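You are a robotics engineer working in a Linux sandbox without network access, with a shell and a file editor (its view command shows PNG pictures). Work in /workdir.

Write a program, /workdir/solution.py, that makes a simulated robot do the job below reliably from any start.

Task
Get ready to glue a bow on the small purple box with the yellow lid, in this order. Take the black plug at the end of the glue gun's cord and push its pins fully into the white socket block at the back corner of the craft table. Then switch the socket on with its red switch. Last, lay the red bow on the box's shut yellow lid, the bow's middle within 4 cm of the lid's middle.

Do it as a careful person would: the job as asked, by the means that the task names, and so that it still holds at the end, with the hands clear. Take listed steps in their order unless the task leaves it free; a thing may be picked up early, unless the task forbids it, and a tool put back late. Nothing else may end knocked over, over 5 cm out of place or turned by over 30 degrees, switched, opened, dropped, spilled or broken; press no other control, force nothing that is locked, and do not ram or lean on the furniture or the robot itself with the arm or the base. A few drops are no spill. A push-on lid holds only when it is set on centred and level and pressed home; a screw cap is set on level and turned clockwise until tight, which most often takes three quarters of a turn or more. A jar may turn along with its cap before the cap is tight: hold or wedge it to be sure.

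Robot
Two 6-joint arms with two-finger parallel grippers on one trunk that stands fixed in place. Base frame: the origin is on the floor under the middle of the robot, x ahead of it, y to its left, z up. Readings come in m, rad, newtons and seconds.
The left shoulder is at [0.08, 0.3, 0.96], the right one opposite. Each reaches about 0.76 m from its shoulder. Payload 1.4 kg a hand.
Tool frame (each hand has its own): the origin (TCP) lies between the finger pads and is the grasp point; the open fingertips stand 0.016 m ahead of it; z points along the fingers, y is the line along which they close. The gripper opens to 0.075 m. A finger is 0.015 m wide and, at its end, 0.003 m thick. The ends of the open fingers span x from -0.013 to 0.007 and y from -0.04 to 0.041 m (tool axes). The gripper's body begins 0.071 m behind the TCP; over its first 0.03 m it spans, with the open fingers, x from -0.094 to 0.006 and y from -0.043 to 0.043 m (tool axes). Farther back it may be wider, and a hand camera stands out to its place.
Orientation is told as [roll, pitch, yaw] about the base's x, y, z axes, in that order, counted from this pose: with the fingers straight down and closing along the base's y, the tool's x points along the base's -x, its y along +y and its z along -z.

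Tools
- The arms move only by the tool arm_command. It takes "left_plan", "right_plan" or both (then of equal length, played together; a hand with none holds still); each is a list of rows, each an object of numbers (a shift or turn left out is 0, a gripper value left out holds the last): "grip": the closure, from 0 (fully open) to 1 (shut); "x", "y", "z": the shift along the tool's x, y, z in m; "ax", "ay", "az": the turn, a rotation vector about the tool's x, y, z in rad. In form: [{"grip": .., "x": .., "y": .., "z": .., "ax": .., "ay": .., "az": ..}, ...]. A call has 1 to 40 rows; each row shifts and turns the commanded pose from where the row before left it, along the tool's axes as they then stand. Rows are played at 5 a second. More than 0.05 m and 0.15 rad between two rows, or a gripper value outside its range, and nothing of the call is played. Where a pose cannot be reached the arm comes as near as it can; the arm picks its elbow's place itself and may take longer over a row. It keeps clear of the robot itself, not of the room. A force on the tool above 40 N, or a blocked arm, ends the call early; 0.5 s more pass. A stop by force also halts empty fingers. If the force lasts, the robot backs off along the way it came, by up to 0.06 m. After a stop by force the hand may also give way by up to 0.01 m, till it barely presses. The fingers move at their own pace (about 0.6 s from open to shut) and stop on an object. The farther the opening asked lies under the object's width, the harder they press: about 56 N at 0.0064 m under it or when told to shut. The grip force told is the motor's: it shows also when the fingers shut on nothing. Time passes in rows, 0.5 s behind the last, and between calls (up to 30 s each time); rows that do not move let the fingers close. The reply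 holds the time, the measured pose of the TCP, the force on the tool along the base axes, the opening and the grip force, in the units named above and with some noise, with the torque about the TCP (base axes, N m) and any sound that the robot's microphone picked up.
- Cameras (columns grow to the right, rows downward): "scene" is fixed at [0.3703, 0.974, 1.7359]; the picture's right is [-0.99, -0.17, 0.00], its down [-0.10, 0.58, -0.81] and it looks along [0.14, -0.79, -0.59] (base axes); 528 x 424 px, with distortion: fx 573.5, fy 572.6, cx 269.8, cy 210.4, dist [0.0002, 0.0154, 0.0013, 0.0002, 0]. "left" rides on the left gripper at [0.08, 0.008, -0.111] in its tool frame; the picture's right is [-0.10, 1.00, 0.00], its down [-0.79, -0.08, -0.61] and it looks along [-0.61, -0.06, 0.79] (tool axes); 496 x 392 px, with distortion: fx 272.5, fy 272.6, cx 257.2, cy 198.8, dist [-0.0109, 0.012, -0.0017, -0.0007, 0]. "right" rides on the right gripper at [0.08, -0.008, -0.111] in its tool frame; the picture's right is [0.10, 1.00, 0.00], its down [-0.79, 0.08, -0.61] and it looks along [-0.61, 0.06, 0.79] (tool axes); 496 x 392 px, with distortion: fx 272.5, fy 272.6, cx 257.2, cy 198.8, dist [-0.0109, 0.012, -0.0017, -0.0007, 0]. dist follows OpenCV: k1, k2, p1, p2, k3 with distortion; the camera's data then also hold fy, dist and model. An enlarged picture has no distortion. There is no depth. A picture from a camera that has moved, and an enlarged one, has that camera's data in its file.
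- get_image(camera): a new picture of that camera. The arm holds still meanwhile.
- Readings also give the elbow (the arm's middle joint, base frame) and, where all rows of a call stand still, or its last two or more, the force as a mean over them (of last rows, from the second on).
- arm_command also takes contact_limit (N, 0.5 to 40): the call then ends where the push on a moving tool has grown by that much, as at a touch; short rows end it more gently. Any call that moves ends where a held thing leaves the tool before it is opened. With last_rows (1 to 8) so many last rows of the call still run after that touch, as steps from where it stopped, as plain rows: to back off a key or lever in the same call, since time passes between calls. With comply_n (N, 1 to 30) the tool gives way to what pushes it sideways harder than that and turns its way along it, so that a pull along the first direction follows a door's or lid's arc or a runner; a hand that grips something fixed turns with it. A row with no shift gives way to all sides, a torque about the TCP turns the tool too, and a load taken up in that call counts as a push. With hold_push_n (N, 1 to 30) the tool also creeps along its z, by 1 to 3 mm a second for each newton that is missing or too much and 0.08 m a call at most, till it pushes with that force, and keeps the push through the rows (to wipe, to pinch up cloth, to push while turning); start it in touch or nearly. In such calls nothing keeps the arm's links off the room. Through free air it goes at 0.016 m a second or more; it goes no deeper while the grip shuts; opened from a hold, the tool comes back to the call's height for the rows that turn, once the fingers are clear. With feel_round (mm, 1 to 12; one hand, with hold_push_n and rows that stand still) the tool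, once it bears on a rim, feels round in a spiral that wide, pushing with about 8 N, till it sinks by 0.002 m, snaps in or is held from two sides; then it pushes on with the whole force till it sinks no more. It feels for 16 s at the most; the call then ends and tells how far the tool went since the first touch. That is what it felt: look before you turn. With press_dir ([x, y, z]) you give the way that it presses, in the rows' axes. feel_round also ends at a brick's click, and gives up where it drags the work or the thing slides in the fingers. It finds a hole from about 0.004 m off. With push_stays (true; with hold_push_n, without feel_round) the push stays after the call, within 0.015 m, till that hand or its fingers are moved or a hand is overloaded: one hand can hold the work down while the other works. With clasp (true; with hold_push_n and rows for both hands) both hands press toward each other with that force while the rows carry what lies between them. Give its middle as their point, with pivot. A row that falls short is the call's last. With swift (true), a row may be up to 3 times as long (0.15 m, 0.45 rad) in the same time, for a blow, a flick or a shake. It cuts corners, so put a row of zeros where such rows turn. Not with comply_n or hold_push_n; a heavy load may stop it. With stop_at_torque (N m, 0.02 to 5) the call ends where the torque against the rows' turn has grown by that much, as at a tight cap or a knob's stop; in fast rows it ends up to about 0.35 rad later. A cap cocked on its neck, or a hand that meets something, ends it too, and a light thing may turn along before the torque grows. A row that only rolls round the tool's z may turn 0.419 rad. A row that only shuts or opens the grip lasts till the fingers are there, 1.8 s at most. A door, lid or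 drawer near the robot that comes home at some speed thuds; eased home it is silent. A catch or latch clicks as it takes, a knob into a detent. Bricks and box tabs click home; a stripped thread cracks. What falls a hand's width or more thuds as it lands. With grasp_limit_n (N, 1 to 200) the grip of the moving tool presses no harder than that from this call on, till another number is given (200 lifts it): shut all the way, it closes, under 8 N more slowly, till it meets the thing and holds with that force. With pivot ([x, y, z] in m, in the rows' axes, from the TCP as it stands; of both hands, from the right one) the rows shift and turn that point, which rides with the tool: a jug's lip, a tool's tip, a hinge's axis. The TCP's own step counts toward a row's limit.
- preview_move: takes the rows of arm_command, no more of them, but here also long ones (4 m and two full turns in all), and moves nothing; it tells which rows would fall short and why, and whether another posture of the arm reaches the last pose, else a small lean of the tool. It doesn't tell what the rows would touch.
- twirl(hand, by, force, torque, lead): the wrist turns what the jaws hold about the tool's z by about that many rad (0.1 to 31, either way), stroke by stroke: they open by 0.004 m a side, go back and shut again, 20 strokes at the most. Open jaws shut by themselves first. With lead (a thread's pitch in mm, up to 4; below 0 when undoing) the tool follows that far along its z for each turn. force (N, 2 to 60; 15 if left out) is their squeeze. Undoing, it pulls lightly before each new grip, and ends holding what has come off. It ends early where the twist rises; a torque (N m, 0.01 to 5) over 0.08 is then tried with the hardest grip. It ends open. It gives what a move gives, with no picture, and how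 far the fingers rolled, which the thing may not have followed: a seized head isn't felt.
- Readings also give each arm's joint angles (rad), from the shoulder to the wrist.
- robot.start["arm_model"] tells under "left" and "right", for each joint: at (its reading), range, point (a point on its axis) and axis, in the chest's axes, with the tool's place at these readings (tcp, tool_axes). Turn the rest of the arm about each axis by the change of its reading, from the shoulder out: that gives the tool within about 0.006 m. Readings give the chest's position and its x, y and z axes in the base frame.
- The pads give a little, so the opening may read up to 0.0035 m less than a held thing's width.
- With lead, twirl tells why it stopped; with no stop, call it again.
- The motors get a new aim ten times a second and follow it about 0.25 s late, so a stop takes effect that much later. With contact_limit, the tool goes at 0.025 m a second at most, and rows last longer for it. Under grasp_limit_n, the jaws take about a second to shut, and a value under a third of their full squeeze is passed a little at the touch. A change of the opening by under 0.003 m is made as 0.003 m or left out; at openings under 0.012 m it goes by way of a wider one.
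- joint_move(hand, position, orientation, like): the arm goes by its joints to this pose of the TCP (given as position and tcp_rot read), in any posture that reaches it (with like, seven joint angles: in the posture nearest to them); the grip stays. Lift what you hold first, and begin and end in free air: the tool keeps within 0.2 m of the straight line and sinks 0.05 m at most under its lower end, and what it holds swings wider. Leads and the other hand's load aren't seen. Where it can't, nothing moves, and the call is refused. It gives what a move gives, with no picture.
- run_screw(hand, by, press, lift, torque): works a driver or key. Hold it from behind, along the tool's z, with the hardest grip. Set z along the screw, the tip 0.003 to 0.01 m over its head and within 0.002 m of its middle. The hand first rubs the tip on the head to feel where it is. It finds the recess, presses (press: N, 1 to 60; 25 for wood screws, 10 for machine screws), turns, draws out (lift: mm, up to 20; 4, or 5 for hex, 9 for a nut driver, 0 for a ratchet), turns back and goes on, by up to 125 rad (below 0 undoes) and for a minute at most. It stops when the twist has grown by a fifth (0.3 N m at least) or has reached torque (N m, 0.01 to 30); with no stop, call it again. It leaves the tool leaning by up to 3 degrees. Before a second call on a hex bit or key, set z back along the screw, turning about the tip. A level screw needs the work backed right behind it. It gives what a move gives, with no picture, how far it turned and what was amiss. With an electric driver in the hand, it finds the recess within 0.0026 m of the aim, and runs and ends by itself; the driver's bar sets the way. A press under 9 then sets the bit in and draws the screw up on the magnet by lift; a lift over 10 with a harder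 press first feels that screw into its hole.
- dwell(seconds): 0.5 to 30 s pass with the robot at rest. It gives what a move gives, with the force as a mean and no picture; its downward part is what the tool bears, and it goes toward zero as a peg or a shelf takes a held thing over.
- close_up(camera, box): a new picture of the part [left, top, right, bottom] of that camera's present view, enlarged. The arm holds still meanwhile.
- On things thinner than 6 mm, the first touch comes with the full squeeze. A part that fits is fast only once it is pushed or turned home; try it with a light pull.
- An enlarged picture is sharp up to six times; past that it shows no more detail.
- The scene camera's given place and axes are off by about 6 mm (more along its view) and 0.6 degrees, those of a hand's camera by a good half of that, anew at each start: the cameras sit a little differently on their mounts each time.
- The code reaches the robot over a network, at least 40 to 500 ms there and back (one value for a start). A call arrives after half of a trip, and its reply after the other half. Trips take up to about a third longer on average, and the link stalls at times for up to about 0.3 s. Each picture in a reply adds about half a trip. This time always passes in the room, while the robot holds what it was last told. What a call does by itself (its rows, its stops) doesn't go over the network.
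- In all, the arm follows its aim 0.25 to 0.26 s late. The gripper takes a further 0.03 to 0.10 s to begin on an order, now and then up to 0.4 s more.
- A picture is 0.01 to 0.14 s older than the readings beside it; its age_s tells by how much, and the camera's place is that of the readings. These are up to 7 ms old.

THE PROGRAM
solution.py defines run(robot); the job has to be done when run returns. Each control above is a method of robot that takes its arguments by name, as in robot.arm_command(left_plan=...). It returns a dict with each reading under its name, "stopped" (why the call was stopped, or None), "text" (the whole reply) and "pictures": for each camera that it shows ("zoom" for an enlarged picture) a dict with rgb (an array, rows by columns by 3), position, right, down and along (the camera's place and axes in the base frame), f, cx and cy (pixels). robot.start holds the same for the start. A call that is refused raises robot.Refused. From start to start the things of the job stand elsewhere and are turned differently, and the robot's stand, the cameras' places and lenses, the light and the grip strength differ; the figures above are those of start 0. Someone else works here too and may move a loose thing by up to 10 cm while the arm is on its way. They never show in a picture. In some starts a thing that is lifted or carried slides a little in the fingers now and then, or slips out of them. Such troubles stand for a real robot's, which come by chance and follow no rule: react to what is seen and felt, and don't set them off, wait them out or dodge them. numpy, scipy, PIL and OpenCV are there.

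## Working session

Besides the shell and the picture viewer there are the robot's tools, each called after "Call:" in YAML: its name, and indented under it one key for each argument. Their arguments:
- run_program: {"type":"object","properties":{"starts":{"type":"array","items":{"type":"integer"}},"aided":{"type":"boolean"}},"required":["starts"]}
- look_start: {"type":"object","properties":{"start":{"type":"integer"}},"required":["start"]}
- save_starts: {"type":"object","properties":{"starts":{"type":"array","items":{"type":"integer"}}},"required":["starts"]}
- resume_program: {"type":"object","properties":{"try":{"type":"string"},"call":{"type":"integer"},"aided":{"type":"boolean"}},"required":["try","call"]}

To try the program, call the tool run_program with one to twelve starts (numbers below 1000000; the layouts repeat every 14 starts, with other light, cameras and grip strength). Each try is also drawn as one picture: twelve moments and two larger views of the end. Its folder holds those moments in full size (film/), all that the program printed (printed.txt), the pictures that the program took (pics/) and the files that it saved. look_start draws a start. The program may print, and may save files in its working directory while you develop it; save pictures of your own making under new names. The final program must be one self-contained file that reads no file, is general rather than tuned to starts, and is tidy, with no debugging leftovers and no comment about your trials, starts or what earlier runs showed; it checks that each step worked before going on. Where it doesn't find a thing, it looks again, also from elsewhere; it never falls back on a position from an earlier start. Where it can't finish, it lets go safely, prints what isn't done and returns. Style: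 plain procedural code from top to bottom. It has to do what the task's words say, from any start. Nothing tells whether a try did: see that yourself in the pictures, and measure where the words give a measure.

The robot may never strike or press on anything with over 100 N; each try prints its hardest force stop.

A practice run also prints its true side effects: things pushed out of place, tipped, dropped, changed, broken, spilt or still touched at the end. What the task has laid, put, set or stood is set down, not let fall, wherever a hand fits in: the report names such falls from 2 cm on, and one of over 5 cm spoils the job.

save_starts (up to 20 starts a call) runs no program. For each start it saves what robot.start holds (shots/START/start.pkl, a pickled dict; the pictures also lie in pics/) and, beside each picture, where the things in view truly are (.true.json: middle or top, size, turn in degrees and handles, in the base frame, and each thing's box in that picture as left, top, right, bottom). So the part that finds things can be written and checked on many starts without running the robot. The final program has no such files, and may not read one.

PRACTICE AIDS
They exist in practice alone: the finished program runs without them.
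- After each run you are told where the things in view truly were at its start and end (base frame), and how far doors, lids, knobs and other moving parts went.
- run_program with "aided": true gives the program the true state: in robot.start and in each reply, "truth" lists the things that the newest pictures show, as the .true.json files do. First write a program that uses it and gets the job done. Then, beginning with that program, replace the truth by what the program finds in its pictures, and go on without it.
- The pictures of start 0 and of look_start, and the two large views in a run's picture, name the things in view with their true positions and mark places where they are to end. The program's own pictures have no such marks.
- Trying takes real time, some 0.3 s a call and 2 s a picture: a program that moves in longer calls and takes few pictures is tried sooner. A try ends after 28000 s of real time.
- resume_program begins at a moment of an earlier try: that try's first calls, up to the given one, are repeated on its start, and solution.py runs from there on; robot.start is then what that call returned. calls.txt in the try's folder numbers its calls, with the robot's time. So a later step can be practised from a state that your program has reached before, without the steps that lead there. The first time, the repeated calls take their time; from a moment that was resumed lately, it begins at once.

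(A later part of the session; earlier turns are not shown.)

Call:
run_program:
  starts: [200,201,202,203,204,205,206,207,208,209,210,211]
  aided: false

```text
start 200: the program ran to its end; ended at 213 s after 169 calls; force stops 0; side effects: none; picture: runs/026_start200/film.png
truly, at the start (base frame, m): glue gun plug middle [0.479, 0.118, 0.841], turned 74.0 degrees; table socket middle [0.68, 0.4, 0.791], turned -90.0 degrees; socket switch middle [0.68, 0.332, 0.803], turned to -11.0 degrees (shut -11.0, open 11.0); bow middle [0.621, -0.223, 0.825], turned -55.0 degrees; keepsake box middle [0.499, -0.423, 0.882], turned -98.0 degrees; glue gun cord middle [0.35, 0.386, 0.778]; ink pad middle [0.415, -0.15, 0.827], turned -93.0 degrees; keepsake box drawer middle [0.481, -0.42, 0.842], slid to 0.0 (shut 0.0, open 0.095); keepsake box lid middle [0.495, -0.422, 0.948], turned to -0.0 degrees (shut 0.0, open 110.0); rubber stamp middle [0.42, -0.05, 0.851], turned -82.0 degrees; glue gun middle [0.54, 0.604, 0.815], turned 90.0 degrees; top craft chest drawer middle [0.502, -0.13, 0.697], slid to 0.0 (shut 0.0, open 0.353); stick-on gem middle [0.545, -0.08, 0.825], turned -90.0 degrees; backing card middle [0.545, -0.057, 0.82], turned -90.0 degrees; bead jar middle [0.72, 0.17, 0.866], turned -90.0 degrees; bead jar lid middle [0.72, 0.17, 0.909], turned -90.0 degrees
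truly, at the end (base frame, m): glue gun plug middle [0.68, 0.4, 0.805], turned 90.0 degrees; table socket middle [0.68, 0.4, 0.791], turned -90.0 degrees; socket switch middle [0.68, 0.332, 0.803], turned to 11.0 degrees (shut -11.0, open 11.0); bow middle [0.494, -0.429, 0.956], turned -53.0 degrees; keepsake box middle [0.498, -0.424, 0.882], turned -98.0 degrees; keepsake box lid middle [0.494, -0.423, 0.948], turned to -0.0 degrees (shut 0.0, open 110.0); keepsake box drawer middle [0.48, -0.421, 0.842], slid to 0.0 (shut 0.0, open 0.095); ink pad middle [0.415, -0.15, 0.827], turned -93.0 degrees; glue gun cord middle [0.429, 0.469, 0.768]; rubber stamp middle [0.42, -0.05, 0.851], turned -82.0 degrees; glue gun middle [0.54, 0.604, 0.815], turned 90.0 degrees; stick-on gem middle [0.545, -0.08, 0.825], turned -90.0 degrees
truly, parts that move: socket switch turns from -11 (shut) to 11 (open) degrees: -11 at the start, -11 to 11 on the way, 11 at the end; keepsake box drawer slides from 0 (shut) to 95 (open) mm: 0 at the start, 0 to 0 on the way, 0 at the end; keepsake box lid turns from 0 (shut) to 110 (open) degrees: -0 at the start, -0 to -0 on the way, -0 at the end; top craft chest drawer slides from 0 (shut) to 353 (open) mm: 0 at the start, 0 to 0 on the way, 0 at the end; small spray bottle trigger turns from 0 (shut) to 20 (open) degrees: -0 at the start, -0 to -0 on the way, -0 at the end; dial turns from 0 (shut) to 355 (open) degrees: 0 at the start, 0 to 0 on the way, 0 at the end
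All done.

start 201: the program ran to its end; ended at 333 s after 214 calls; force stops 0; side effects: none; picture: runs/026_start201/film.png
truly, at the start (base frame, m): glue gun plug middle [0.445, 0.138, 0.841], turned 163.0 degrees; table socket middle [0.63, 0.35, 0.791], turned -90.0 degrees; socket switch middle [0.63, 0.282, 0.803], turned to -11.0 degrees (shut -11.0, open 11.0); bow middle [0.51, -0.214, 0.825], turned 48.0 degrees; keepsake box middle [0.438, -0.476, 0.882], turned -108.0 degrees; ink pad middle [0.365, -0.2, 0.827], turned -93.0 degrees; stick-on gem middle [0.495, -0.13, 0.825], turned -90.0 degrees; glue gun cord middle [0.27, 0.37, 0.769]; dial middle [0.67, -0.23, 0.868], turned to 0.0 degrees (shut 0.0, open 355.0); kitchen timer middle [0.67, -0.23, 0.837], turned -90.0 degrees; hot glue stick middle [0.49, 0.47, 0.867], slid to 0.0 (shut 0.0, open 0.049); keepsake box drawer middle [0.421, -0.47, 0.842], slid to 0.0 (shut 0.0, open 0.095); backing card middle [0.495, -0.107, 0.82], turned -90.0 degrees; keepsake box lid middle [0.434, -0.475, 0.948], turned to -0.0 degrees (shut 0.0, open 110.0); top craft chest drawer middle [0.452, -0.18, 0.697], slid to 0.0 (shut 0.0, open 0.353); stick-on gem middle [0.495, -0.085, 0.825], turned -90.0 degrees
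truly, at the end (base frame, m): glue gun plug middle [0.63, 0.35, 0.809], turned 90.0 degrees; table socket middle [0.63, 0.35, 0.791], turned -90.0 degrees; socket switch middle [0.63, 0.282, 0.803], turned to -11.0 degrees (shut -11.0, open 11.0); bow middle [0.51, -0.214, 0.825], turned 48.0 degrees; keepsake box middle [0.438, -0.476, 0.882], turned -108.0 degrees; keepsake box lid middle [0.434, -0.475, 0.948], turned to -0.0 degrees (shut 0.0, open 110.0); keepsake box drawer middle [0.421, -0.47, 0.842], slid to 0.0 (shut 0.0, open 0.095); hot glue stick middle [0.49, 0.47, 0.867], slid to 0.0 (shut 0.0, open 0.049); ink pad middle [0.365, -0.2, 0.827], turned -93.0 degrees; glue gun cord middle [0.346, 0.391, 0.775]; glue gun middle [0.49, 0.554, 0.815], turned 90.0 degrees; rubber stamp middle [0.37, -0.1, 0.851], turned -82.0 degrees; stick-on gem middle [0.495, -0.13, 0.825], turned -90.0 degrees; backing card middle [0.495, -0.107, 0.82], turned -90.0 degrees; stick-on gem middle [0.495, -0.085, 0.825], turned -90.0 degrees; dial middle [0.67, -0.23, 0.868], turned to 0.0 degrees (shut 0.0, open 355.0)
truly, parts that move: socket switch turns from -11 (shut) to 11 (open) degrees: -11 at the start, -11 to -11 on the way, -11 at the end; dial turns from 0 (shut) to 355 (open) degrees: 0 at the start, 0 to 0 on the way, 0 at the end; hot glue stick slides from 0 (shut) to 49 (open) mm: 0 at the start, 0 to 0 on the way, 0 at the end; keepsake box drawer slides from 0 (shut) to 95 (open) mm: 0 at the start, 0 to 0 on the way, 0 at the end; keepsake box lid turns from 0 (shut) to 110 (open) degrees: -0 at the start, -0 to -0 on the way, -0 at the end; top craft chest drawer slides from 0 (shut) to 353 (open) mm: 0 at the start, 0 to 0 on the way, 0 at the end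; glue gun trigger turns from 0 (shut) to 24 (open) degrees: -0 at the start, -0 to -0 on the way, -0 at the end; small spray bottle trigger turns from 0 (shut) to 20 (open) degrees: -0 at the start, -0 to -0 on the way, -0 at the end
Not done: push the plug into the socket; switch the socket on; lay the bow on the lid (the plug does not go home).

start 202: the program ran to its end; ended at 234 s after 175 calls; force stops 0; side effects: none; picture: runs/026_start202/film.png
truly, at the start (base frame, m): glue gun plug middle [0.431, 0.054, 0.841], turned -124.0 degrees; table socket middle [0.58, 0.35, 0.791], turned -90.0 degrees; socket switch middle [0.58, 0.282, 0.803], turned to -11.0 degrees (shut -11.0, open 11.0); bow middle [0.397, -0.238, 0.825], turned 121.0 degrees; keepsake box middle [0.411, -0.443, 0.882], turned 170.0 degrees; keepsake box drawer middle [0.414, -0.425, 0.842], slid to 0.0 (shut 0.0, open 0.095); ink pad middle [0.315, -0.2, 0.827], turned -93.0 degrees; keepsake box lid middle [0.412, -0.439, 0.948], turned to -0.0 degrees (shut 0.0, open 110.0); hot glue stick middle [0.44, 0.47, 0.867], slid to 0.0 (shut 0.0, open 0.049); stick-on gem middle [0.445, -0.13, 0.825], turned -90.0 degrees; backing card middle [0.445, -0.107, 0.82], turned -90.0 degrees; top craft chest drawer middle [0.402, -0.18, 0.697], slid to 0.0 (shut 0.0, open 0.353); rubber stamp middle [0.32, -0.1, 0.851], turned -82.0 degrees; glue gun cord middle [0.217, 0.35, 0.776]; stick-on gem middle [0.445, -0.085, 0.825], turned -90.0 degrees; dial middle [0.62, -0.23, 0.868], turned to 0.0 degrees (shut 0.0, open 355.0)
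truly, at the end (base frame, m): glue gun plug middle [0.58, 0.35, 0.805], turned -90.0 degrees; table socket middle [0.58, 0.35, 0.791], turned -90.0 degrees; socket switch middle [0.58, 0.282, 0.803], turned to 11.0 degrees (shut -11.0, open 11.0); bow middle [0.404, -0.44, 0.956], turned 154.0 degrees; keepsake box middle [0.411, -0.444, 0.882], turned 171.0 degrees; keepsake box lid middle [0.411, -0.44, 0.948], turned to -0.0 degrees (shut 0.0, open 110.0); keepsake box drawer middle [0.413, -0.426, 0.842], slid to 0.0 (shut 0.0, open 0.095); ink pad middle [0.315, -0.2, 0.827], turned -93.0 degrees; glue gun cord middle [0.252, 0.413, 0.768]; rubber stamp middle [0.32, -0.1, 0.851], turned -82.0 degrees; stick-on gem middle [0.445, -0.13, 0.825], turned -90.0 degrees; backing card middle [0.445, -0.107, 0.82], turned -90.0 degrees; dial middle [0.62, -0.23, 0.868], turned to 0.0 degrees (shut 0.0, open 355.0); stick-on gem middle [0.445, -0.085, 0.825], turned -90.0 degrees; paint bottle middle [0.598, -0.225, 1.336], turned -90.0 degrees; kitchen timer middle [0.62, -0.23, 0.837], turned -90.0 degrees
truly, parts that move: socket switch turns from -11 (shut) to 11 (open) degrees: -11 at the start, -11 to 11 on the way, 11 at the end; keepsake box drawer slides from 0 (shut) to 95 (open) mm: 0 at the start, 0 to 0 on the way, 0 at the end; keepsake box lid turns from 0 (shut) to 110 (open) degrees: -0 at the start, -0 to -0 on the way, -0 at the end; hot glue stick slides from 0 (shut) to 49 (open) mm: 0 at the start, 0 to 0 on the way, 0 at the end; top craft chest drawer slides from 0 (shut) to 353 (open) mm: 0 at the start, 0 to 0 on the way, 0 at the end; dial turns from 0 (shut) to 355 (open) degrees: 0 at the start, 0 to 0 on the way, 0 at the end; small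 spray bottle trigger turns from 0 (shut) to 20 (open) degrees: -0 at the start, -0 to -0 on the way, -0 at the end
All done.

start 203: the program ran to its end; ended at 224 s after 157 calls; force stops 0; side effects: none; picture: runs/026_start203/film.png
truly, at the start (base frame, m): glue gun plug middle [0.535, 0.14, 0.841], turned 154.0 degrees; table socket middle [0.68, 0.4, 0.791], turned -90.0 degrees; socket switch middle [0.68, 0.332, 0.803], turned to -11.0 degrees (shut -11.0, open 11.0); bow middle [0.426, -0.27, 0.825], turned -45.0 degrees; keepsake box middle [0.624, -0.43, 0.882], turned -82.0 degrees; ink pad middle [0.415, -0.15, 0.827], turned -93.0 degrees; glue gun cord middle [0.335, 0.409, 0.775]; keepsake box drawer middle [0.606, -0.433, 0.842], slid to 0.0 (shut 0.0, open 0.095); hot glue stick middle [0.54, 0.52, 0.867], slid to 0.0 (shut 0.0, open 0.049); keepsake box lid middle [0.62, -0.431, 0.948], turned to -0.0 degrees (shut 0.0, open 110.0); stick-on gem middle [0.545, -0.08, 0.825], turned -90.0 degrees; top craft chest drawer middle [0.502, -0.13, 0.697], slid to 0.0 (shut 0.0, open 0.353); backing card middle [0.545, -0.057, 0.82], turned -90.0 degrees; stick-on gem middle [0.545, -0.035, 0.825], turned -90.0 degrees; glue gun middle [0.54, 0.604, 0.815], turned 90.0 degrees; dial middle [0.72, -0.18, 0.868], turned to 0.0 degrees (shut 0.0, open 355.0)
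truly, at the end (base frame, m): glue gun plug middle [0.68, 0.4, 0.804], turned 90.0 degrees; table socket middle [0.68, 0.4, 0.791], turned -90.0 degrees; socket switch middle [0.68, 0.332, 0.803], turned to 11.0 degrees (shut -11.0, open 11.0); bow middle [0.618, -0.43, 0.956], turned -39.0 degrees; keepsake box middle [0.625, -0.426, 0.882], turned -82.0 degrees; keepsake box lid middle [0.621, -0.426, 0.948], turned to -0.0 degrees (shut 0.0, open 110.0); ink pad middle [0.415, -0.15, 0.827], turned -93.0 degrees; glue gun cord middle [0.449, 0.471, 0.766]; keepsake box drawer middle [0.607, -0.428, 0.842], slid to 0.0 (shut 0.0, open 0.095); rubber stamp middle [0.42, -0.05, 0.851], turned -82.0 degrees; stick-on gem middle [0.545, -0.08, 0.825], turned -90.0 degrees; backing card middle [0.545, -0.057, 0.82], turned -90.0 degrees
truly, parts that move: socket switch turns from -11 (shut) to 11 (open) degrees: -11 at the start, -11 to 11 on the way, 11 at the end; keepsake box drawer slides from 0 (shut) to 95 (open) mm: 0 at the start, 0 to 0 on the way, 0 at the end; hot glue stick slides from 0 (shut) to 49 (open) mm: 0 at the start, 0 to 0 on the way, 0 at the end; keepsake box lid turns from 0 (shut) to 110 (open) degrees: -0 at the start, -0 to -0 on the way, -0 at the end; top craft chest drawer slides from 0 (shut) to 353 (open) mm: 0 at the start, 0 to 0 on the way, 0 at the end; dial turns from 0 (shut) to 355 (open) degrees: 0 at the start, 0 to 0 on the way, 0 at the end; small spray bottle trigger turns from 0 (shut) to 20 (open) degrees: -0 at the start, -0 to -0 on the way, -0 at the end
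All done.

start 204: the program ran to its end; ended at 202 s after 155 calls; force stops 0; side effects: none; picture: runs/026_start204/film.png
truly, at the start (base frame, m): glue gun plug middle [0.424, 0.13, 0.841], turned -133.0 degrees; table socket middle [0.68, 0.35, 0.791], turned -90.0 degrees; socket switch middle [0.68, 0.282, 0.803], turned to -11.0 degrees (shut -11.0, open 11.0); bow middle [0.636, -0.24, 0.825], turned -74.0 degrees; keepsake box middle [0.502, -0.421, 0.882], turned -98.0 degrees; ink pad middle [0.415, -0.2, 0.827], turned -93.0 degrees; glue gun cord middle [0.275, 0.386, 0.772]; keepsake box drawer middle [0.484, -0.419, 0.842], slid to 0.0 (shut 0.0, open 0.095); hot glue stick middle [0.54, 0.47, 0.867], slid to 0.0 (shut 0.0, open 0.049); rubber stamp middle [0.42, -0.1, 0.851], turned -82.0 degrees; keepsake box lid middle [0.498, -0.42, 0.948], turned to -0.0 degrees (shut 0.0, open 110.0); glue gun middle [0.54, 0.554, 0.815], turned 90.0 degrees; glue gun trigger middle [0.54, 0.547, 0.807], turned to -0.0 degrees (shut 0.0, open 24.0); top craft chest drawer middle [0.502, -0.18, 0.697], slid to 0.0 (shut 0.0, open 0.353); stick-on gem middle [0.545, -0.13, 0.825], turned -90.0 degrees; backing card middle [0.545, -0.107, 0.82], turned -90.0 degrees
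truly, at the end (base frame, m): glue gun plug middle [0.68, 0.35, 0.805], turned -90.0 degrees; table socket middle [0.68, 0.35, 0.791], turned -90.0 degrees; socket switch middle [0.68, 0.282, 0.803], turned to 11.0 degrees (shut -11.0, open 11.0); bow middle [0.515, -0.443, 0.956], turned -55.0 degrees; keepsake box middle [0.502, -0.421, 0.882], turned -98.0 degrees; keepsake box lid middle [0.498, -0.421, 0.948], turned to -0.0 degrees (shut 0.0, open 110.0); keepsake box drawer middle [0.484, -0.419, 0.842], slid to 0.0 (shut 0.0, open 0.095); ink pad middle [0.415, -0.2, 0.827], turned -93.0 degrees; glue gun cord middle [0.358, 0.418, 0.767]; hot glue stick middle [0.54, 0.47, 0.867], slid to 0.0 (shut 0.0, open 0.049); rubber stamp middle [0.42, -0.1, 0.851], turned -82.0 degrees; glue gun middle [0.54, 0.554, 0.815], turned 90.0 degrees; glue gun trigger middle [0.54, 0.547, 0.807], turned to -0.0 degrees (shut 0.0, open 24.0); stick-on gem middle [0.545, -0.13, 0.825], turned -90.0 degrees; backing card middle [0.545, -0.107, 0.82], turned -90.0 degrees; stick-on gem middle [0.545, -0.085, 0.825], turned -90.0 degrees
truly, parts that move: socket switch turns from -11 (shut) to 11 (open) degrees: -11 at the start, -11 to 11 on the way, 11 at the end; keepsake box drawer slides from 0 (shut) to 95 (open) mm: 0 at the start, 0 to 0 on the way, 0 at the end; hot glue stick slides from 0 (shut) to 49 (open) mm: 0 at the start, 0 to 0 on the way, 0 at the end; keepsake box lid turns from 0 (shut) to 110 (open) degrees: -0 at the start, -0 to -0 on the way, -0 at the end; glue gun trigger turns from 0 (shut) to 24 (open) degrees: -0 at the start, -0 to -0 on the way, -0 at the end; top craft chest drawer slides from 0 (shut) to 353 (open) mm: 0 at the start, 0 to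 0 on the way, 0 at the end; small spray bottle trigger turns from 0 (shut) to 20 (open) degrees: -0 at the start, -0 to -0 on the way, -0 at the end; dial turns from 0 (shut) to 355 (open) degrees: 0 at the start, 0 to 0 on the way, 0 at the end
All done.

start 205: the program ran to its end; ended at 249 s after 178 calls; force stops 0; side effects: none; picture: runs/026_start205/film.png
truly, at the start (base frame, m): glue gun plug middle [0.425, 0.114, 0.841], turned 54.0 degrees; table socket middle [0.63, 0.35, 0.791], turned -90.0 degrees; socket switch middle [0.63, 0.282, 0.803], turned to -11.0 degrees (shut -11.0, open 11.0); bow middle [0.479, -0.18, 0.825], turned -8.0 degrees; keepsake box middle [0.471, -0.418, 0.882], turned -15.0 degrees; ink pad middle [0.365, -0.2, 0.827], turned -93.0 degrees; rubber stamp middle [0.37, -0.1, 0.851], turned -82.0 degrees; glue gun cord middle [0.304, 0.347, 0.777]; stick-on gem middle [0.495, -0.13, 0.825], turned -90.0 degrees; backing card middle [0.495, -0.107, 0.82], turned -90.0 degrees; stick-on gem middle [0.495, -0.085, 0.825], turned -90.0 degrees; hot glue stick middle [0.49, 0.47, 0.867], slid to 0.0 (shut 0.0, open 0.049); top craft chest drawer middle [0.452, -0.18, 0.697], slid to 0.0 (shut 0.0, open 0.353); keepsake box lid middle [0.47, -0.422, 0.948], turned to -0.0 degrees (shut 0.0, open 110.0); glue gun middle [0.49, 0.554, 0.815], turned 90.0 degrees; sponge middle [0.62, -0.12, 0.836]
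truly, at the end (base frame, m): glue gun plug middle [0.63, 0.35, 0.805], turned 90.0 degrees; table socket middle [0.63, 0.35, 0.791], turned -90.0 degrees; socket switch middle [0.63, 0.282, 0.803], turned to 11.0 degrees (shut -11.0, open 11.0); bow middle [0.47, -0.42, 0.956], turned -20.0 degrees; keepsake box middle [0.472, -0.416, 0.882], turned -15.0 degrees; keepsake box lid middle [0.471, -0.42, 0.948], turned to -0.0 degrees (shut 0.0, open 110.0); hot glue stick middle [0.49, 0.47, 0.867], slid to 0.0 (shut 0.0, open 0.049); ink pad middle [0.365, -0.2, 0.827], turned -93.0 degrees; glue gun cord middle [0.379, 0.418, 0.768]; rubber stamp middle [0.37, -0.1, 0.851], turned -82.0 degrees; glue gun middle [0.49, 0.554, 0.815], turned 90.0 degrees; glue gun trigger middle [0.49, 0.547, 0.807], turned to -0.0 degrees (shut 0.0, open 24.0); stick-on gem middle [0.495, -0.13, 0.825], turned -90.0 degrees; backing card middle [0.495, -0.107, 0.82], turned -90.0 degrees; stick-on gem middle [0.495, -0.085, 0.825], turned -90.0 degrees; dial middle [0.67, -0.23, 0.868], turned to 0.0 degrees (shut 0.0, open 355.0)
truly, parts that move: socket switch turns from -11 (shut) to 11 (open) degrees: -11 at the start, -11 to 11 on the way, 11 at the end; hot glue stick slides from 0 (shut) to 49 (open) mm: 0 at the start, 0 to 0 on the way, 0 at the end; top craft chest drawer slides from 0 (shut) to 353 (open) mm: 0 at the start, 0 to 0 on the way, 0 at the end; keepsake box lid turns from 0 (shut) to 110 (open) degrees: -0 at the start, -0 to -0 on the way, -0 at the end; glue gun trigger turns from 0 (shut) to 24 (open) degrees: -0 at the start, -0 to -0 on the way, -0 at the end; small spray bottle trigger turns from 0 (shut) to 20 (open) degrees: -0 at the start, -0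 to -0 on the way, -0 at the end; dial turns from 0 (shut) to 355 (open) degrees: 0 at the start, 0 to 0 on the way, 0 at the end
All done.

start 206: the program ran to its end; ended at 199 s after 161 calls; force stops 0; side effects: none; picture: runs/026_start206/film.png
truly, at the start (base frame, m): glue gun plug middle [0.523, 0.078, 0.841], turned -108.0 degrees; table socket middle [0.58, 0.4, 0.791], turned -90.0 degrees; socket switch middle [0.58, 0.332, 0.803], turned to -11.0 degrees (shut -11.0, open 11.0); bow middle [0.53, -0.151, 0.825], turned -10.0 degrees; keepsake box middle [0.589, -0.393, 0.882], turned -75.0 degrees; ink pad middle [0.315, -0.15, 0.827], turned -93.0 degrees; glue gun cord middle [0.245, 0.378, 0.781]; keepsake box drawer middle [0.572, -0.398, 0.842], slid to 0.0 (shut 0.0, open 0.095); keepsake box lid middle [0.586, -0.394, 0.948], turned to -0.0 degrees (shut 0.0, open 110.0); stick-on gem middle [0.445, -0.08, 0.825], turned -90.0 degrees; dial middle [0.62, -0.18, 0.868], turned to 0.0 degrees (shut 0.0, open 355.0); top craft chest drawer middle [0.402, -0.13, 0.697], slid to 0.0 (shut 0.0, open 0.353); bead jar lid middle [0.62, 0.17, 0.909], turned -90.0 degrees; bead jar middle [0.62, 0.17, 0.866], turned -90.0 degrees; backing card middle [0.445, -0.057, 0.82], turned -90.0 degrees; kitchen timer middle [0.62, -0.18, 0.837], turned -90.0 degrees
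truly, at the end (base frame, m): glue gun plug middle [0.58, 0.4, 0.805], turned -90.0 degrees; table socket middle [0.58, 0.4, 0.791], turned -90.0 degrees; socket switch middle [0.58, 0.332, 0.803], turned to 11.0 degrees (shut -11.0, open 11.0); bow middle [0.592, -0.392, 0.956], turned -29.0 degrees; keepsake box middle [0.589, -0.392, 0.882], turned -75.0 degrees; keepsake box lid middle [0.585, -0.393, 0.948], turned to -0.0 degrees (shut 0.0, open 110.0); ink pad middle [0.315, -0.15, 0.827], turned -93.0 degrees; keepsake box drawer middle [0.572, -0.397, 0.842], slid to 0.0001 (shut 0.0, open 0.095); glue gun cord middle [0.246, 0.457, 0.767]; glue gun middle [0.44, 0.604, 0.815], turned 90.0 degrees; rubber stamp middle [0.32, -0.05, 0.851], turned -82.0 degrees; paint bottle middle [0.569, 0.194, 1.336], turned -84.0 degrees; bead jar lid middle [0.62, 0.17, 0.909], turned -90.0 degrees; stick-on gem middle [0.445, -0.08, 0.825], turned -90.0 degrees; dial middle [0.62, -0.18, 0.868], turned to 0.0 degrees (shut 0.0, open 355.0); backing card middle [0.445, -0.057, 0.82], turned -90.0 degrees
truly, parts that move: socket switch turns from -11 (shut) to 11 (open) degrees: -11 at the start, -11 to 11 on the way, 11 at the end; keepsake box drawer slides from 0 (shut) to 95 (open) mm: 0 at the start, 0 to 0.1 on the way, 0.1 at the end; keepsake box lid turns from 0 (shut) to 110 (open) degrees: -0 at the start, -0 to -0 on the way, -0 at the end; dial turns from 0 (shut) to 355 (open) degrees: 0 at the start, 0 to 0 on the way, 0 at the end; top craft chest drawer slides from 0 (shut) to 353 (open) mm: 0 at the start, 0 to 0 on the way, 0 at the end; small spray bottle trigger turns from 0 (shut) to 20 (open) degrees: -0 at the start, -0 to -0 on the way, -0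 at the end
All done.

start 207: the program ran to its end; ended at 265 s after 211 calls; force stops 0; side effects: none; picture: runs/026_start207/film.png
truly, at the start (base frame, m): glue gun plug middle [0.537, 0.111, 0.841], turned 43.0 degrees; table socket middle [0.63, 0.35, 0.791], turned -90.0 degrees; socket switch middle [0.63, 0.282, 0.803], turned to -11.0 degrees (shut -11.0, open 11.0); bow middle [0.537, -0.234, 0.825], turned -78.0 degrees; keepsake box middle [0.501, -0.416, 0.882], turned 112.0 degrees; ink pad middle [0.365, -0.2, 0.827], turned -93.0 degrees; rubber stamp middle [0.37, -0.1, 0.851], turned -82.0 degrees; stick-on gem middle [0.495, -0.13, 0.825], turned -90.0 degrees; glue gun cord middle [0.314, 0.202, 0.788]; backing card middle [0.495, -0.107, 0.82], turned -90.0 degrees; stick-on gem middle [0.495, -0.085, 0.825], turned -90.0 degrees; hot glue stick middle [0.49, 0.47, 0.867], slid to 0.0 (shut 0.0, open 0.049); top craft chest drawer middle [0.452, -0.18, 0.697], slid to 0.0 (shut 0.0, open 0.353); keepsake box drawer middle [0.518, -0.409, 0.842], slid to 0.0 (shut 0.0, open 0.095); keepsake box lid middle [0.505, -0.415, 0.948], turned to -0.0 degrees (shut 0.0, open 110.0); glue gun middle [0.49, 0.554, 0.815], turned 90.0 degrees
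truly, at the end (base frame, m): glue gun plug middle [0.63, 0.35, 0.805], turned 90.0 degrees; table socket middle [0.63, 0.35, 0.791], turned -90.0 degrees; socket switch middle [0.63, 0.282, 0.803], turned to 11.0 degrees (shut -11.0, open 11.0); bow middle [0.512, -0.425, 0.956], turned -24.0 degrees; keepsake box middle [0.5, -0.421, 0.882], turned 112.0 degrees; keepsake box lid middle [0.503, -0.42, 0.948], turned to -0.0 degrees (shut 0.0, open 110.0); ink pad middle [0.365, -0.2, 0.827], turned -93.0 degrees; glue gun cord middle [0.393, 0.289, 0.795]; keepsake box drawer middle [0.516, -0.415, 0.842], slid to 0.0 (shut 0.0, open 0.095); rubber stamp middle [0.37, -0.1, 0.851], turned -82.0 degrees; stick-on gem middle [0.495, -0.13, 0.825], turned -90.0 degrees; backing card middle [0.495, -0.107, 0.82], turned -90.0 degrees; stick-on gem middle [0.495, -0.085, 0.825], turned -90.0 degrees; dial middle [0.68, -0.225, 0.868], turned to 0.9 degrees (shut 0.0, open 355.0); top craft chest drawer middle [0.452, -0.18, 0.697], slid to 0.0 (shut 0.0, open 0.353); paint bottle middle [0.648, -0.225, 1.336], turned -90.0 degrees
truly, parts that move: socket switch turns from -11 (shut) to 11 (open) degrees: -11 at the start, -11 to 11 on the way, 11 at the end; hot glue stick slides from 0 (shut) to 49 (open) mm: 0 at the start, 0 to 0 on the way, 0 at the end; top craft chest drawer slides from 0 (shut) to 353 (open) mm: 0 at the start, 0 to 0 on the way, 0 at the end; keepsake box drawer slides from 0 (shut) to 95 (open) mm: 0 at the start, 0 to 0 on the way, 0 at the end; keepsake box lid turns from 0 (shut) to 110 (open) degrees: -0 at the start, -0 to 8.2 on the way, -0 at the end; glue gun trigger turns from 0 (shut) to 24 (open) degrees: -0 at the start, -0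 to -0 on the way, -0 at the end; small spray bottle trigger turns from 0 (shut) to 20 (open) degrees: -0 at the start, -0 to -0 on the way, -0 at the end; dial turns from 0 (shut) to 355 (open) degrees: 0 at the start, 0 to 1.1 on the way, 0.9 at the end
All done.

start 208: the program ran to its end; ended at 203 s after 161 calls; force stops 0; side effects: none; picture: runs/026_start208/film.png
truly, at the start (base frame, m): glue gun plug middle [0.49, 0.012, 0.841], turned -162.0 degrees; table socket middle [0.63, 0.35, 0.791], turned -90.0 degrees; socket switch middle [0.63, 0.282, 0.803], turned to -11.0 degrees (shut -11.0, open 11.0); bow middle [0.525, -0.239, 0.825], turned 102.0 degrees; keepsake box middle [0.493, -0.4, 0.882], turned 5.0 degrees; ink pad middle [0.365, -0.2, 0.827], turned -93.0 degrees; rubber stamp middle [0.37, -0.1, 0.851], turned -82.0 degrees; stick-on gem middle [0.495, -0.13, 0.825], turned -90.0 degrees; glue gun cord middle [0.276, 0.338, 0.778]; backing card middle [0.495, -0.107, 0.82], turned -90.0 degrees; stick-on gem middle [0.495, -0.085, 0.825], turned -90.0 degrees; hot glue stick middle [0.49, 0.47, 0.867], slid to 0.0 (shut 0.0, open 0.049); top craft chest drawer middle [0.452, -0.18, 0.697], slid to 0.0 (shut 0.0, open 0.353); keepsake box lid middle [0.493, -0.404, 0.948], turned to -0.0 degrees (shut 0.0, open 110.0); sponge middle [0.62, -0.12, 0.836]; glue gun middle [0.49, 0.554, 0.815], turned 90.0 degrees
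truly, at the end (base frame, m): glue gun plug middle [0.63, 0.35, 0.805], turned -90.0 degrees; table socket middle [0.63, 0.35, 0.791], turned -90.0 degrees; socket switch middle [0.63, 0.282, 0.803], turned to 11.0 degrees (shut -11.0, open 11.0); bow middle [0.494, -0.406, 0.956], turned 166.0 degrees; keepsake box middle [0.493, -0.4, 0.882], turned 5.0 degrees; keepsake box lid middle [0.493, -0.404, 0.948], turned to -0.0 degrees (shut 0.0, open 110.0); hot glue stick middle [0.49, 0.47, 0.867], slid to 0.0 (shut 0.0, open 0.049); ink pad middle [0.365, -0.2, 0.827], turned -93.0 degrees; glue gun cord middle [0.288, 0.401, 0.768]; rubber stamp middle [0.37, -0.1, 0.851], turned -82.0 degrees; stick-on gem middle [0.495, -0.13, 0.825], turned -90.0 degrees; backing card middle [0.495, -0.107, 0.82], turned -90.0 degrees; stick-on gem middle [0.495, -0.085, 0.825], turned -90.0 degrees; dial middle [0.67, -0.23, 0.868], turned to 0.0 degrees (shut 0.0, open 355.0); paint bottle middle [0.648, -0.225, 1.336], turned -90.0 degrees; top craft chest drawer middle [0.452, -0.18, 0.697], slid to 0.0 (shut 0.0, open 0.353)
truly, parts that move: socket switch turns from -11 (shut) to 11 (open) degrees: -11 at the start, -11 to 11 on the way, 11 at the end; hot glue stick slides from 0 (shut) to 49 (open) mm: 0 at the start, 0 to 0 on the way, 0 at the end; top craft chest drawer slides from 0 (shut) to 353 (open) mm: 0 at the start, 0 to 0 on the way, 0 at the end; keepsake box lid turns from 0 (shut) to 110 (open) degrees: -0 at the start, -0 to -0 on the way, -0 at the end; small spray bottle trigger turns from 0 (shut) to 20 (open) degrees: -0 at the start, -0 to -0 on the way, -0 at the end; dial turns from 0 (shut) to 355 (open) degrees: 0 at the start, 0 to 0 on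 the way, 0 at the end
All done.

start 209: the program ran to its end; ended at 192 s after 138 calls; force stops 0; side effects: none; picture: runs/026_start209/film.png
truly, at the start (base frame, m): glue gun plug middle [0.462, 0.134, 0.841], turned -22.0 degrees; table socket middle [0.58, 0.4, 0.791], turned -90.0 degrees; socket switch middle [0.58, 0.332, 0.803], turned to -11.0 degrees (shut -11.0, open 11.0); bow middle [0.484, -0.186, 0.825], turned -20.0 degrees; keepsake box middle [0.592, -0.417, 0.882], turned -24.0 degrees; ink pad middle [0.315, -0.15, 0.827], turned -93.0 degrees; glue gun cord middle [0.211, 0.361, 0.782]; stick-on gem middle [0.445, -0.08, 0.825], turned -90.0 degrees; keepsake box lid middle [0.59, -0.421, 0.948], turned to -0.0 degrees (shut 0.0, open 110.0); dial middle [0.62, -0.18, 0.868], turned to 0.0 degrees (shut 0.0, open 355.0); top craft chest drawer middle [0.402, -0.13, 0.697], slid to 0.0 (shut 0.0, open 0.353); backing card middle [0.445, -0.057, 0.82], turned -90.0 degrees; kitchen timer middle [0.62, -0.18, 0.837], turned -90.0 degrees; bead jar lid middle [0.62, 0.17, 0.909], turned -90.0 degrees; bead jar middle [0.62, 0.17, 0.866], turned -90.0 degrees; rubber stamp middle [0.32, -0.05, 0.851], turned -82.0 degrees
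truly, at the end (base frame, m): glue gun plug middle [0.58, 0.4, 0.805], turned -90.0 degrees; table socket middle [0.58, 0.4, 0.791], turned -90.0 degrees; socket switch middle [0.58, 0.332, 0.803], turned to 11.0 degrees (shut -11.0, open 11.0); bow middle [0.601, -0.429, 0.956], turned -19.0 degrees; keepsake box middle [0.59, -0.417, 0.882], turned -24.0 degrees; keepsake box lid middle [0.588, -0.421, 0.948], turned to -0.0 degrees (shut 0.0, open 110.0); ink pad middle [0.315, -0.15, 0.827], turned -93.0 degrees; glue gun cord middle [0.254, 0.473, 0.767]; keepsake box drawer middle [0.582, -0.433, 0.842], slid to 0.0 (shut 0.0, open 0.095); glue gun middle [0.44, 0.604, 0.815], turned 90.0 degrees; rubber stamp middle [0.32, -0.05, 0.851], turned -82.0 degrees; bead jar lid middle [0.62, 0.17, 0.909], turned -90.0 degrees; paint bottle middle [0.569, 0.194, 1.336], turned -84.0 degrees; stick-on gem middle [0.445, -0.08, 0.825], turned -90.0 degrees; dial middle [0.62, -0.18, 0.868], turned to 0.0 degrees (shut 0.0, open 355.0); glue bottle middle [0.62, -0.28, 1.377], turned -84.0 degrees
truly, parts that move: socket switch turns from -11 (shut) to 11 (open) degrees: -11 at the start, -11 to 11 on the way, 11 at the end; keepsake box lid turns from 0 (shut) to 110 (open) degrees: -0 at the start, -0 to -0 on the way, -0 at the end; dial turns from 0 (shut) to 355 (open) degrees: 0 at the start, 0 to 0 on the way, 0 at the end; top craft chest drawer slides from 0 (shut) to 353 (open) mm: 0 at the start, 0 to 0 on the way, 0 at the end; keepsake box drawer slides from 0 (shut) to 95 (open) mm: 0 at the start, 0 to 0 on the way, 0 at the end
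All done.

start 210: the program ran to its end; ended at 193 s after 137 calls; force stops 0; side effects: none; picture: runs/026_start210/film.png
truly, at the start (base frame, m): glue gun plug middle [0.576, 0.032, 0.841], turned -101.0 degrees; table socket middle [0.68, 0.35, 0.791], turned -90.0 degrees; socket switch middle [0.68, 0.282, 0.803], turned to -11.0 degrees (shut -11.0, open 11.0); bow middle [0.523, -0.25, 0.825], turned 162.0 degrees; keepsake box middle [0.516, -0.433, 0.882], turned 171.0 degrees; glue gun cord middle [0.324, 0.332, 0.78]; ink pad middle [0.415, -0.2, 0.827], turned -93.0 degrees; hot glue stick middle [0.54, 0.47, 0.867], slid to 0.0 (shut 0.0, open 0.049); rubber stamp middle [0.42, -0.1, 0.851], turned -82.0 degrees; keepsake box drawer middle [0.519, -0.415, 0.842], slid to 0.0 (shut 0.0, open 0.095); keepsake box lid middle [0.517, -0.429, 0.948], turned to -0.0 degrees (shut 0.0, open 110.0); glue gun middle [0.54, 0.554, 0.815], turned 90.0 degrees; glue gun trigger middle [0.54, 0.547, 0.807], turned to -0.0 degrees (shut 0.0, open 24.0); top craft chest drawer middle [0.502, -0.18, 0.697], slid to 0.0 (shut 0.0, open 0.353); stick-on gem middle [0.545, -0.13, 0.825], turned -90.0 degrees; backing card middle [0.545, -0.107, 0.82], turned -90.0 degrees
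truly, at the end (base frame, m): glue gun plug middle [0.68, 0.35, 0.805], turned -90.0 degrees; table socket middle [0.68, 0.35, 0.791], turned -90.0 degrees; socket switch middle [0.68, 0.282, 0.803], turned to 11.0 degrees (shut -11.0, open 11.0); bow middle [0.509, -0.432, 0.956], turned 160.0 degrees; keepsake box middle [0.519, -0.43, 0.882], turned 171.0 degrees; keepsake box lid middle [0.519, -0.426, 0.948], turned to -0.0 degrees (shut 0.0, open 110.0); keepsake box drawer middle [0.522, -0.412, 0.842], slid to 0.0006 (shut 0.0, open 0.095); ink pad middle [0.415, -0.2, 0.827], turned -93.0 degrees; glue gun cord middle [0.349, 0.414, 0.767]; rubber stamp middle [0.42, -0.1, 0.851], turned -82.0 degrees; stick-on gem middle [0.545, -0.13, 0.825], turned -90.0 degrees; backing card middle [0.545, -0.107, 0.82], turned -90.0 degrees; stick-on gem middle [0.545, -0.085, 0.825], turned -90.0 degrees
truly, parts that move: socket switch turns from -11 (shut) to 11 (open) degrees: -11 at the start, -11 to 11 on the way, 11 at the end; hot glue stick slides from 0 (shut) to 49 (open) mm: 0 at the start, 0 to 0 on the way, 0 at the end; keepsake box drawer slides from 0 (shut) to 95 (open) mm: 0 at the start, 0 to 0.6 on the way, 0.6 at the end; keepsake box lid turns from 0 (shut) to 110 (open) degrees: -0 at the start, -0 to -0 on the way, -0 at the end; glue gun trigger turns from 0 (shut) to 24 (open) degrees: -0 at the start, -0 to -0 on the way, -0 at the end; top craft chest drawer slides from 0 (shut) to 353 (open) mm: 0 at the start, 0 to 0 on the way, 0 at the end; small spray bottle trigger turns from 0 (shut) to 20 (open) degrees: -0 at the start, -0 to -0 on the way, -0 at the end; dial turns from 0 (shut) to 355 (open) degrees: 0 at the start, 0 to 0 on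 the way, 0 at the end
All done.

start 211: the program ran to its end; ended at 254 s after 153 calls; force stops 0; side effects: none; picture: runs/026_start211/film.png
truly, at the start (base frame, m): glue gun plug middle [0.454, 0.136, 0.841], turned -95.0 degrees; table socket middle [0.68, 0.35, 0.791], turned -90.0 degrees; socket switch middle [0.68, 0.282, 0.803], turned to -11.0 degrees (shut -11.0, open 11.0); bow middle [0.556, -0.231, 0.825], turned -18.0 degrees; keepsake box middle [0.54, -0.414, 0.882], turned -71.0 degrees; ink pad middle [0.415, -0.2, 0.827], turned -93.0 degrees; glue gun cord middle [0.274, 0.381, 0.774]; hot glue stick middle [0.54, 0.47, 0.867], slid to 0.0 (shut 0.0, open 0.049); rubber stamp middle [0.42, -0.1, 0.851], turned -82.0 degrees; keepsake box drawer middle [0.523, -0.42, 0.842], slid to 0.0 (shut 0.0, open 0.095); keepsake box lid middle [0.536, -0.415, 0.948], turned to -0.0 degrees (shut 0.0, open 110.0); glue gun middle [0.54, 0.554, 0.815], turned 90.0 degrees; top craft chest drawer middle [0.502, -0.18, 0.697], slid to 0.0 (shut 0.0, open 0.353); glue gun trigger middle [0.54, 0.547, 0.807], turned to -0.0 degrees (shut 0.0, open 24.0); backing card middle [0.545, -0.107, 0.82], turned -90.0 degrees; bead jar middle [0.72, 0.12, 0.866], turned -90.0 degrees
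truly, at the end (base frame, m): glue gun plug middle [0.68, 0.35, 0.805], turned -90.0 degrees; table socket middle [0.68, 0.35, 0.791], turned -90.0 degrees; socket switch middle [0.68, 0.282, 0.803], turned to 11.0 degrees (shut -11.0, open 11.0); bow middle [0.533, -0.416, 0.956], turned -21.0 degrees; keepsake box middle [0.54, -0.416, 0.882], turned -71.0 degrees; keepsake box lid middle [0.536, -0.418, 0.948], turned to -0.0 degrees (shut 0.0, open 110.0); ink pad middle [0.415, -0.2, 0.827], turned -93.0 degrees; keepsake box drawer middle [0.523, -0.422, 0.842], slid to 0.0 (shut 0.0, open 0.095); glue gun cord middle [0.365, 0.425, 0.767]; hot glue stick middle [0.54, 0.47, 0.867], slid to 0.0 (shut 0.0, open 0.049); rubber stamp middle [0.42, -0.1, 0.851], turned -82.0 degrees; glue gun middle [0.54, 0.554, 0.815], turned 90.0 degrees; glue gun trigger middle [0.54, 0.547, 0.807], turned to -0.0 degrees (shut 0.0, open 24.0); stick-on gem middle [0.545, -0.13, 0.825], turned -90.0 degrees; backing card middle [0.545, -0.107, 0.82], turned -90.0 degrees; stick-on gem middle [0.545, -0.085, 0.825], turned -90.0 degrees
truly, parts that move: socket switch turns from -11 (shut) to 11 (open) degrees: -11 at the start, -11 to 11 on the way, 11 at the end; hot glue stick slides from 0 (shut) to 49 (open) mm: 0 at the start, 0 to 0 on the way, 0 at the end; keepsake box drawer slides from 0 (shut) to 95 (open) mm: 0 at the start, 0 to 0 on the way, 0 at the end; keepsake box lid turns from 0 (shut) to 110 (open) degrees: -0 at the start, -0 to -0 on the way, -0 at the end; top craft chest drawer slides from 0 (shut) to 353 (open) mm: 0 at the start, 0 to 0 on the way, 0 at the end; glue gun trigger turns from 0 (shut) to 24 (open) degrees: -0 at the start, -0 to -0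 on the way, -0 at the end; small spray bottle trigger turns from 0 (shut) to 20 (open) degrees: -0 at the start, -0 to -0 on the way, -0 at the end; dial turns from 0 (shut) to 355 (open) degrees: 0 at the start, 0 to 0 on the way, 0 at the end
All done.
```

```bash
cd /workdir && cp solution.py final_v1.py; sed -n 1,230p runs/026_start201/calls.txt | cut -c1-170 | sed -n 50,175p; ls runs/026_start201/pics | tr '\n' ' '
```

```text
50 88.0 s arm_command
51 89.2 s arm_command
52 90.5 s arm_command
53 91.8 s arm_command
54 93.1 s arm_command
55 95.0 s arm_command
56 95.5 s get_image
57 96.2 s close_up
58 97.8 s close_up
59 103.7 s close_up
60 106.4 s arm_command
61 110.3 s arm_command
62 111.6 s arm_command
63 112.1 s get_image
64 112.7 s close_up
65 116.4 s arm_command
66 117.9 s arm_command
67 118.3 s close_up
68 121.1 s arm_command
69 122.5 s arm_command
70 126.2 s arm_command
71 127.5 s arm_command
72 127.9 s close_up
73 130.2 s arm_command
74 130.7 s close_up
75 132.8 s arm_command
76 133.2 s close_up
77 135.0 s arm_command
78 135.4 s close_up
79 137.3 s arm_command
80 137.7 s close_up
81 139.4 s arm_command
82 139.9 s close_up
83 142.2 s arm_command
84 143.8 s arm_command
85 147.5 s arm_command
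86 149.7 s arm_command
87 150.0 s close_up
88 154.6 s arm_command
89 154.9 s close_up
90 156.9 s arm_command
91 157.3 s close_up
92 159.2 s arm_command
93 159.6 s close_up
94 161.5 s arm_command
95 161.9 s close_up
96 163.8 s arm_command
97 164.2 s close_up
98 166.1 s arm_command
99 166.5 s close_up
100 168.4 s arm_command
101 168.9 s close_up
102 170.8 s arm_command
103 171.2 s close_up
104 173.1 s arm_command
105 173.5 s close_up
106 175.4 s arm_command
107 175.8 s close_up
108 177.8 s arm_command
109 178.1 s close_up
110 180.1 s arm_command
111 180.5 s close_up
112 182.5 s arm_command
113 182.9 s close_up
114 184.9 s arm_command
115 185.2 s close_up
116 187.2 s arm_command
117 187.6 s close_up
118 189.5 s arm_command
119 189.9 s close_up
120 191.8 s arm_command
121 192.2 s close_up
122 195.8 s arm_command
123 196.2 s close_up
124 199.5 s arm_command
125 202.5 s arm_command
126 203.8 s arm_command
127 205.8 s arm_command
128 206.9 s joint_move
129 208.6 s arm_command
130 209.0 s close_up
131 211.5 s arm_command
132 212.8 s arm_command
133 214.5 s arm_command
134 215.8 s arm_command
135 217.1 s arm_command
136 218.5 s arm_command
137 219.8 s arm_command
138 221.1 s arm_command
139 222.5 s arm_command
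140 223.8 s arm_command
141 225.0 s arm_command
142 226.4 s arm_command
143 227.6 s arm_command
144 228.9 s arm_command
145 231.3 s arm_command
146 233.1 s arm_command
147 234.2 s joint_move
148 235.8 s arm_command
149 236.2 s close_up
150 238.2 s arm_command
151 239.5 s arm_command
152 241.3 s arm_command
153 242.6 s arm_command
154 243.9 s arm_command
155 245.2 s arm_command
156 246.5 s arm_command
157 247.9 s arm_command
158 249.2 s arm_command
159 250.6 s arm_command
160 251.9 s arm_command
161 253.1 s arm_command
162 255.4 s arm_command
163 257.1 s arm_command
164 258.2 s joint_move
165 259.7 s arm_command
166 260.1 s close_up
167 262.1 s arm_command
168 263.4 s arm_command
169 265.1 s arm_command
170 266.4 s arm_command
171 267.7 s arm_command
172 269.0 s arm_command
173 270.3 s arm_command
174 271.6 s arm_command
175 272.9 s arm_command
000_left.json 000_left.png 000_right.json 000_right.png 000_scene.json 000_scene.png 001_right.json 001_right.png 007_left.json 007_left.png 014_scene.json 014_scene.png 015_zoom.json 015_zoom.png 019_zoom.json 019_zoom.png 020_scene.json 020_scene.png 021_zoom.json 021_zoom.png 022_zoom.json 022_zoom.png 027_zoom.json 027_zoom.png 034_zoom.json 034_zoom.png 036_zoom.json 036_zoom.png 039_zoom.json 039_zoom.png 041_zoom.json 041_zoom.png 043_zoom.json 043_zoom.png 050_zoom.json 050_zoom.png 071_scene.json 071_scene.png 072_zoom.json 072_zoom.png 073_zoom.json 073_zoom.png 074_zoom.json 074_zoom.png 080_left.json 080_left.png 081_zoom.json 081_zoom.png 085_zoom.json 085_zoom.png 091_zoom.json 091_zoom.png 093_zoom.json 093_zoom.png 095_zoom.json 095_zoom.png 098_zoom.json 098_zoom.png 100_zoom.json 100_zoom.png 102_zoom.json 102_zoom.png 108_zoom.json 108_zoom.png 111_zoom.json 111_zoom.png 113_zoom.json 113_zoom.png 116_zoom.json 116_zoom.png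 118_zoom.json 118_zoom.png 120_zoom.json 120_zoom.png 122_zoom.json 122_zoom.png 125_zoom.json 125_zoom.png 127_zoom.json 127_zoom.png 129_zoom.json 129_zoom.png 131_zoom.json 131_zoom.png 134_zoom.json 134_zoom.png 136_zoom.json 136_zoom.png 138_zoom.json 138_zoom.png 140_zoom.json 140_zoom.png 143_zoom.json 143_zoom.png 145_zoom.json 145_zoom.png 147_zoom.json 147_zoom.png 149_zoom.json 149_zoom.png 157_zoom.json 157_zoom.png 179_zoom.json 179_zoom.png 197_zoom.json 197_zoom.png 220_zoom.json 220_zoom.png 243_zoom.json 243_zoom.png 
```

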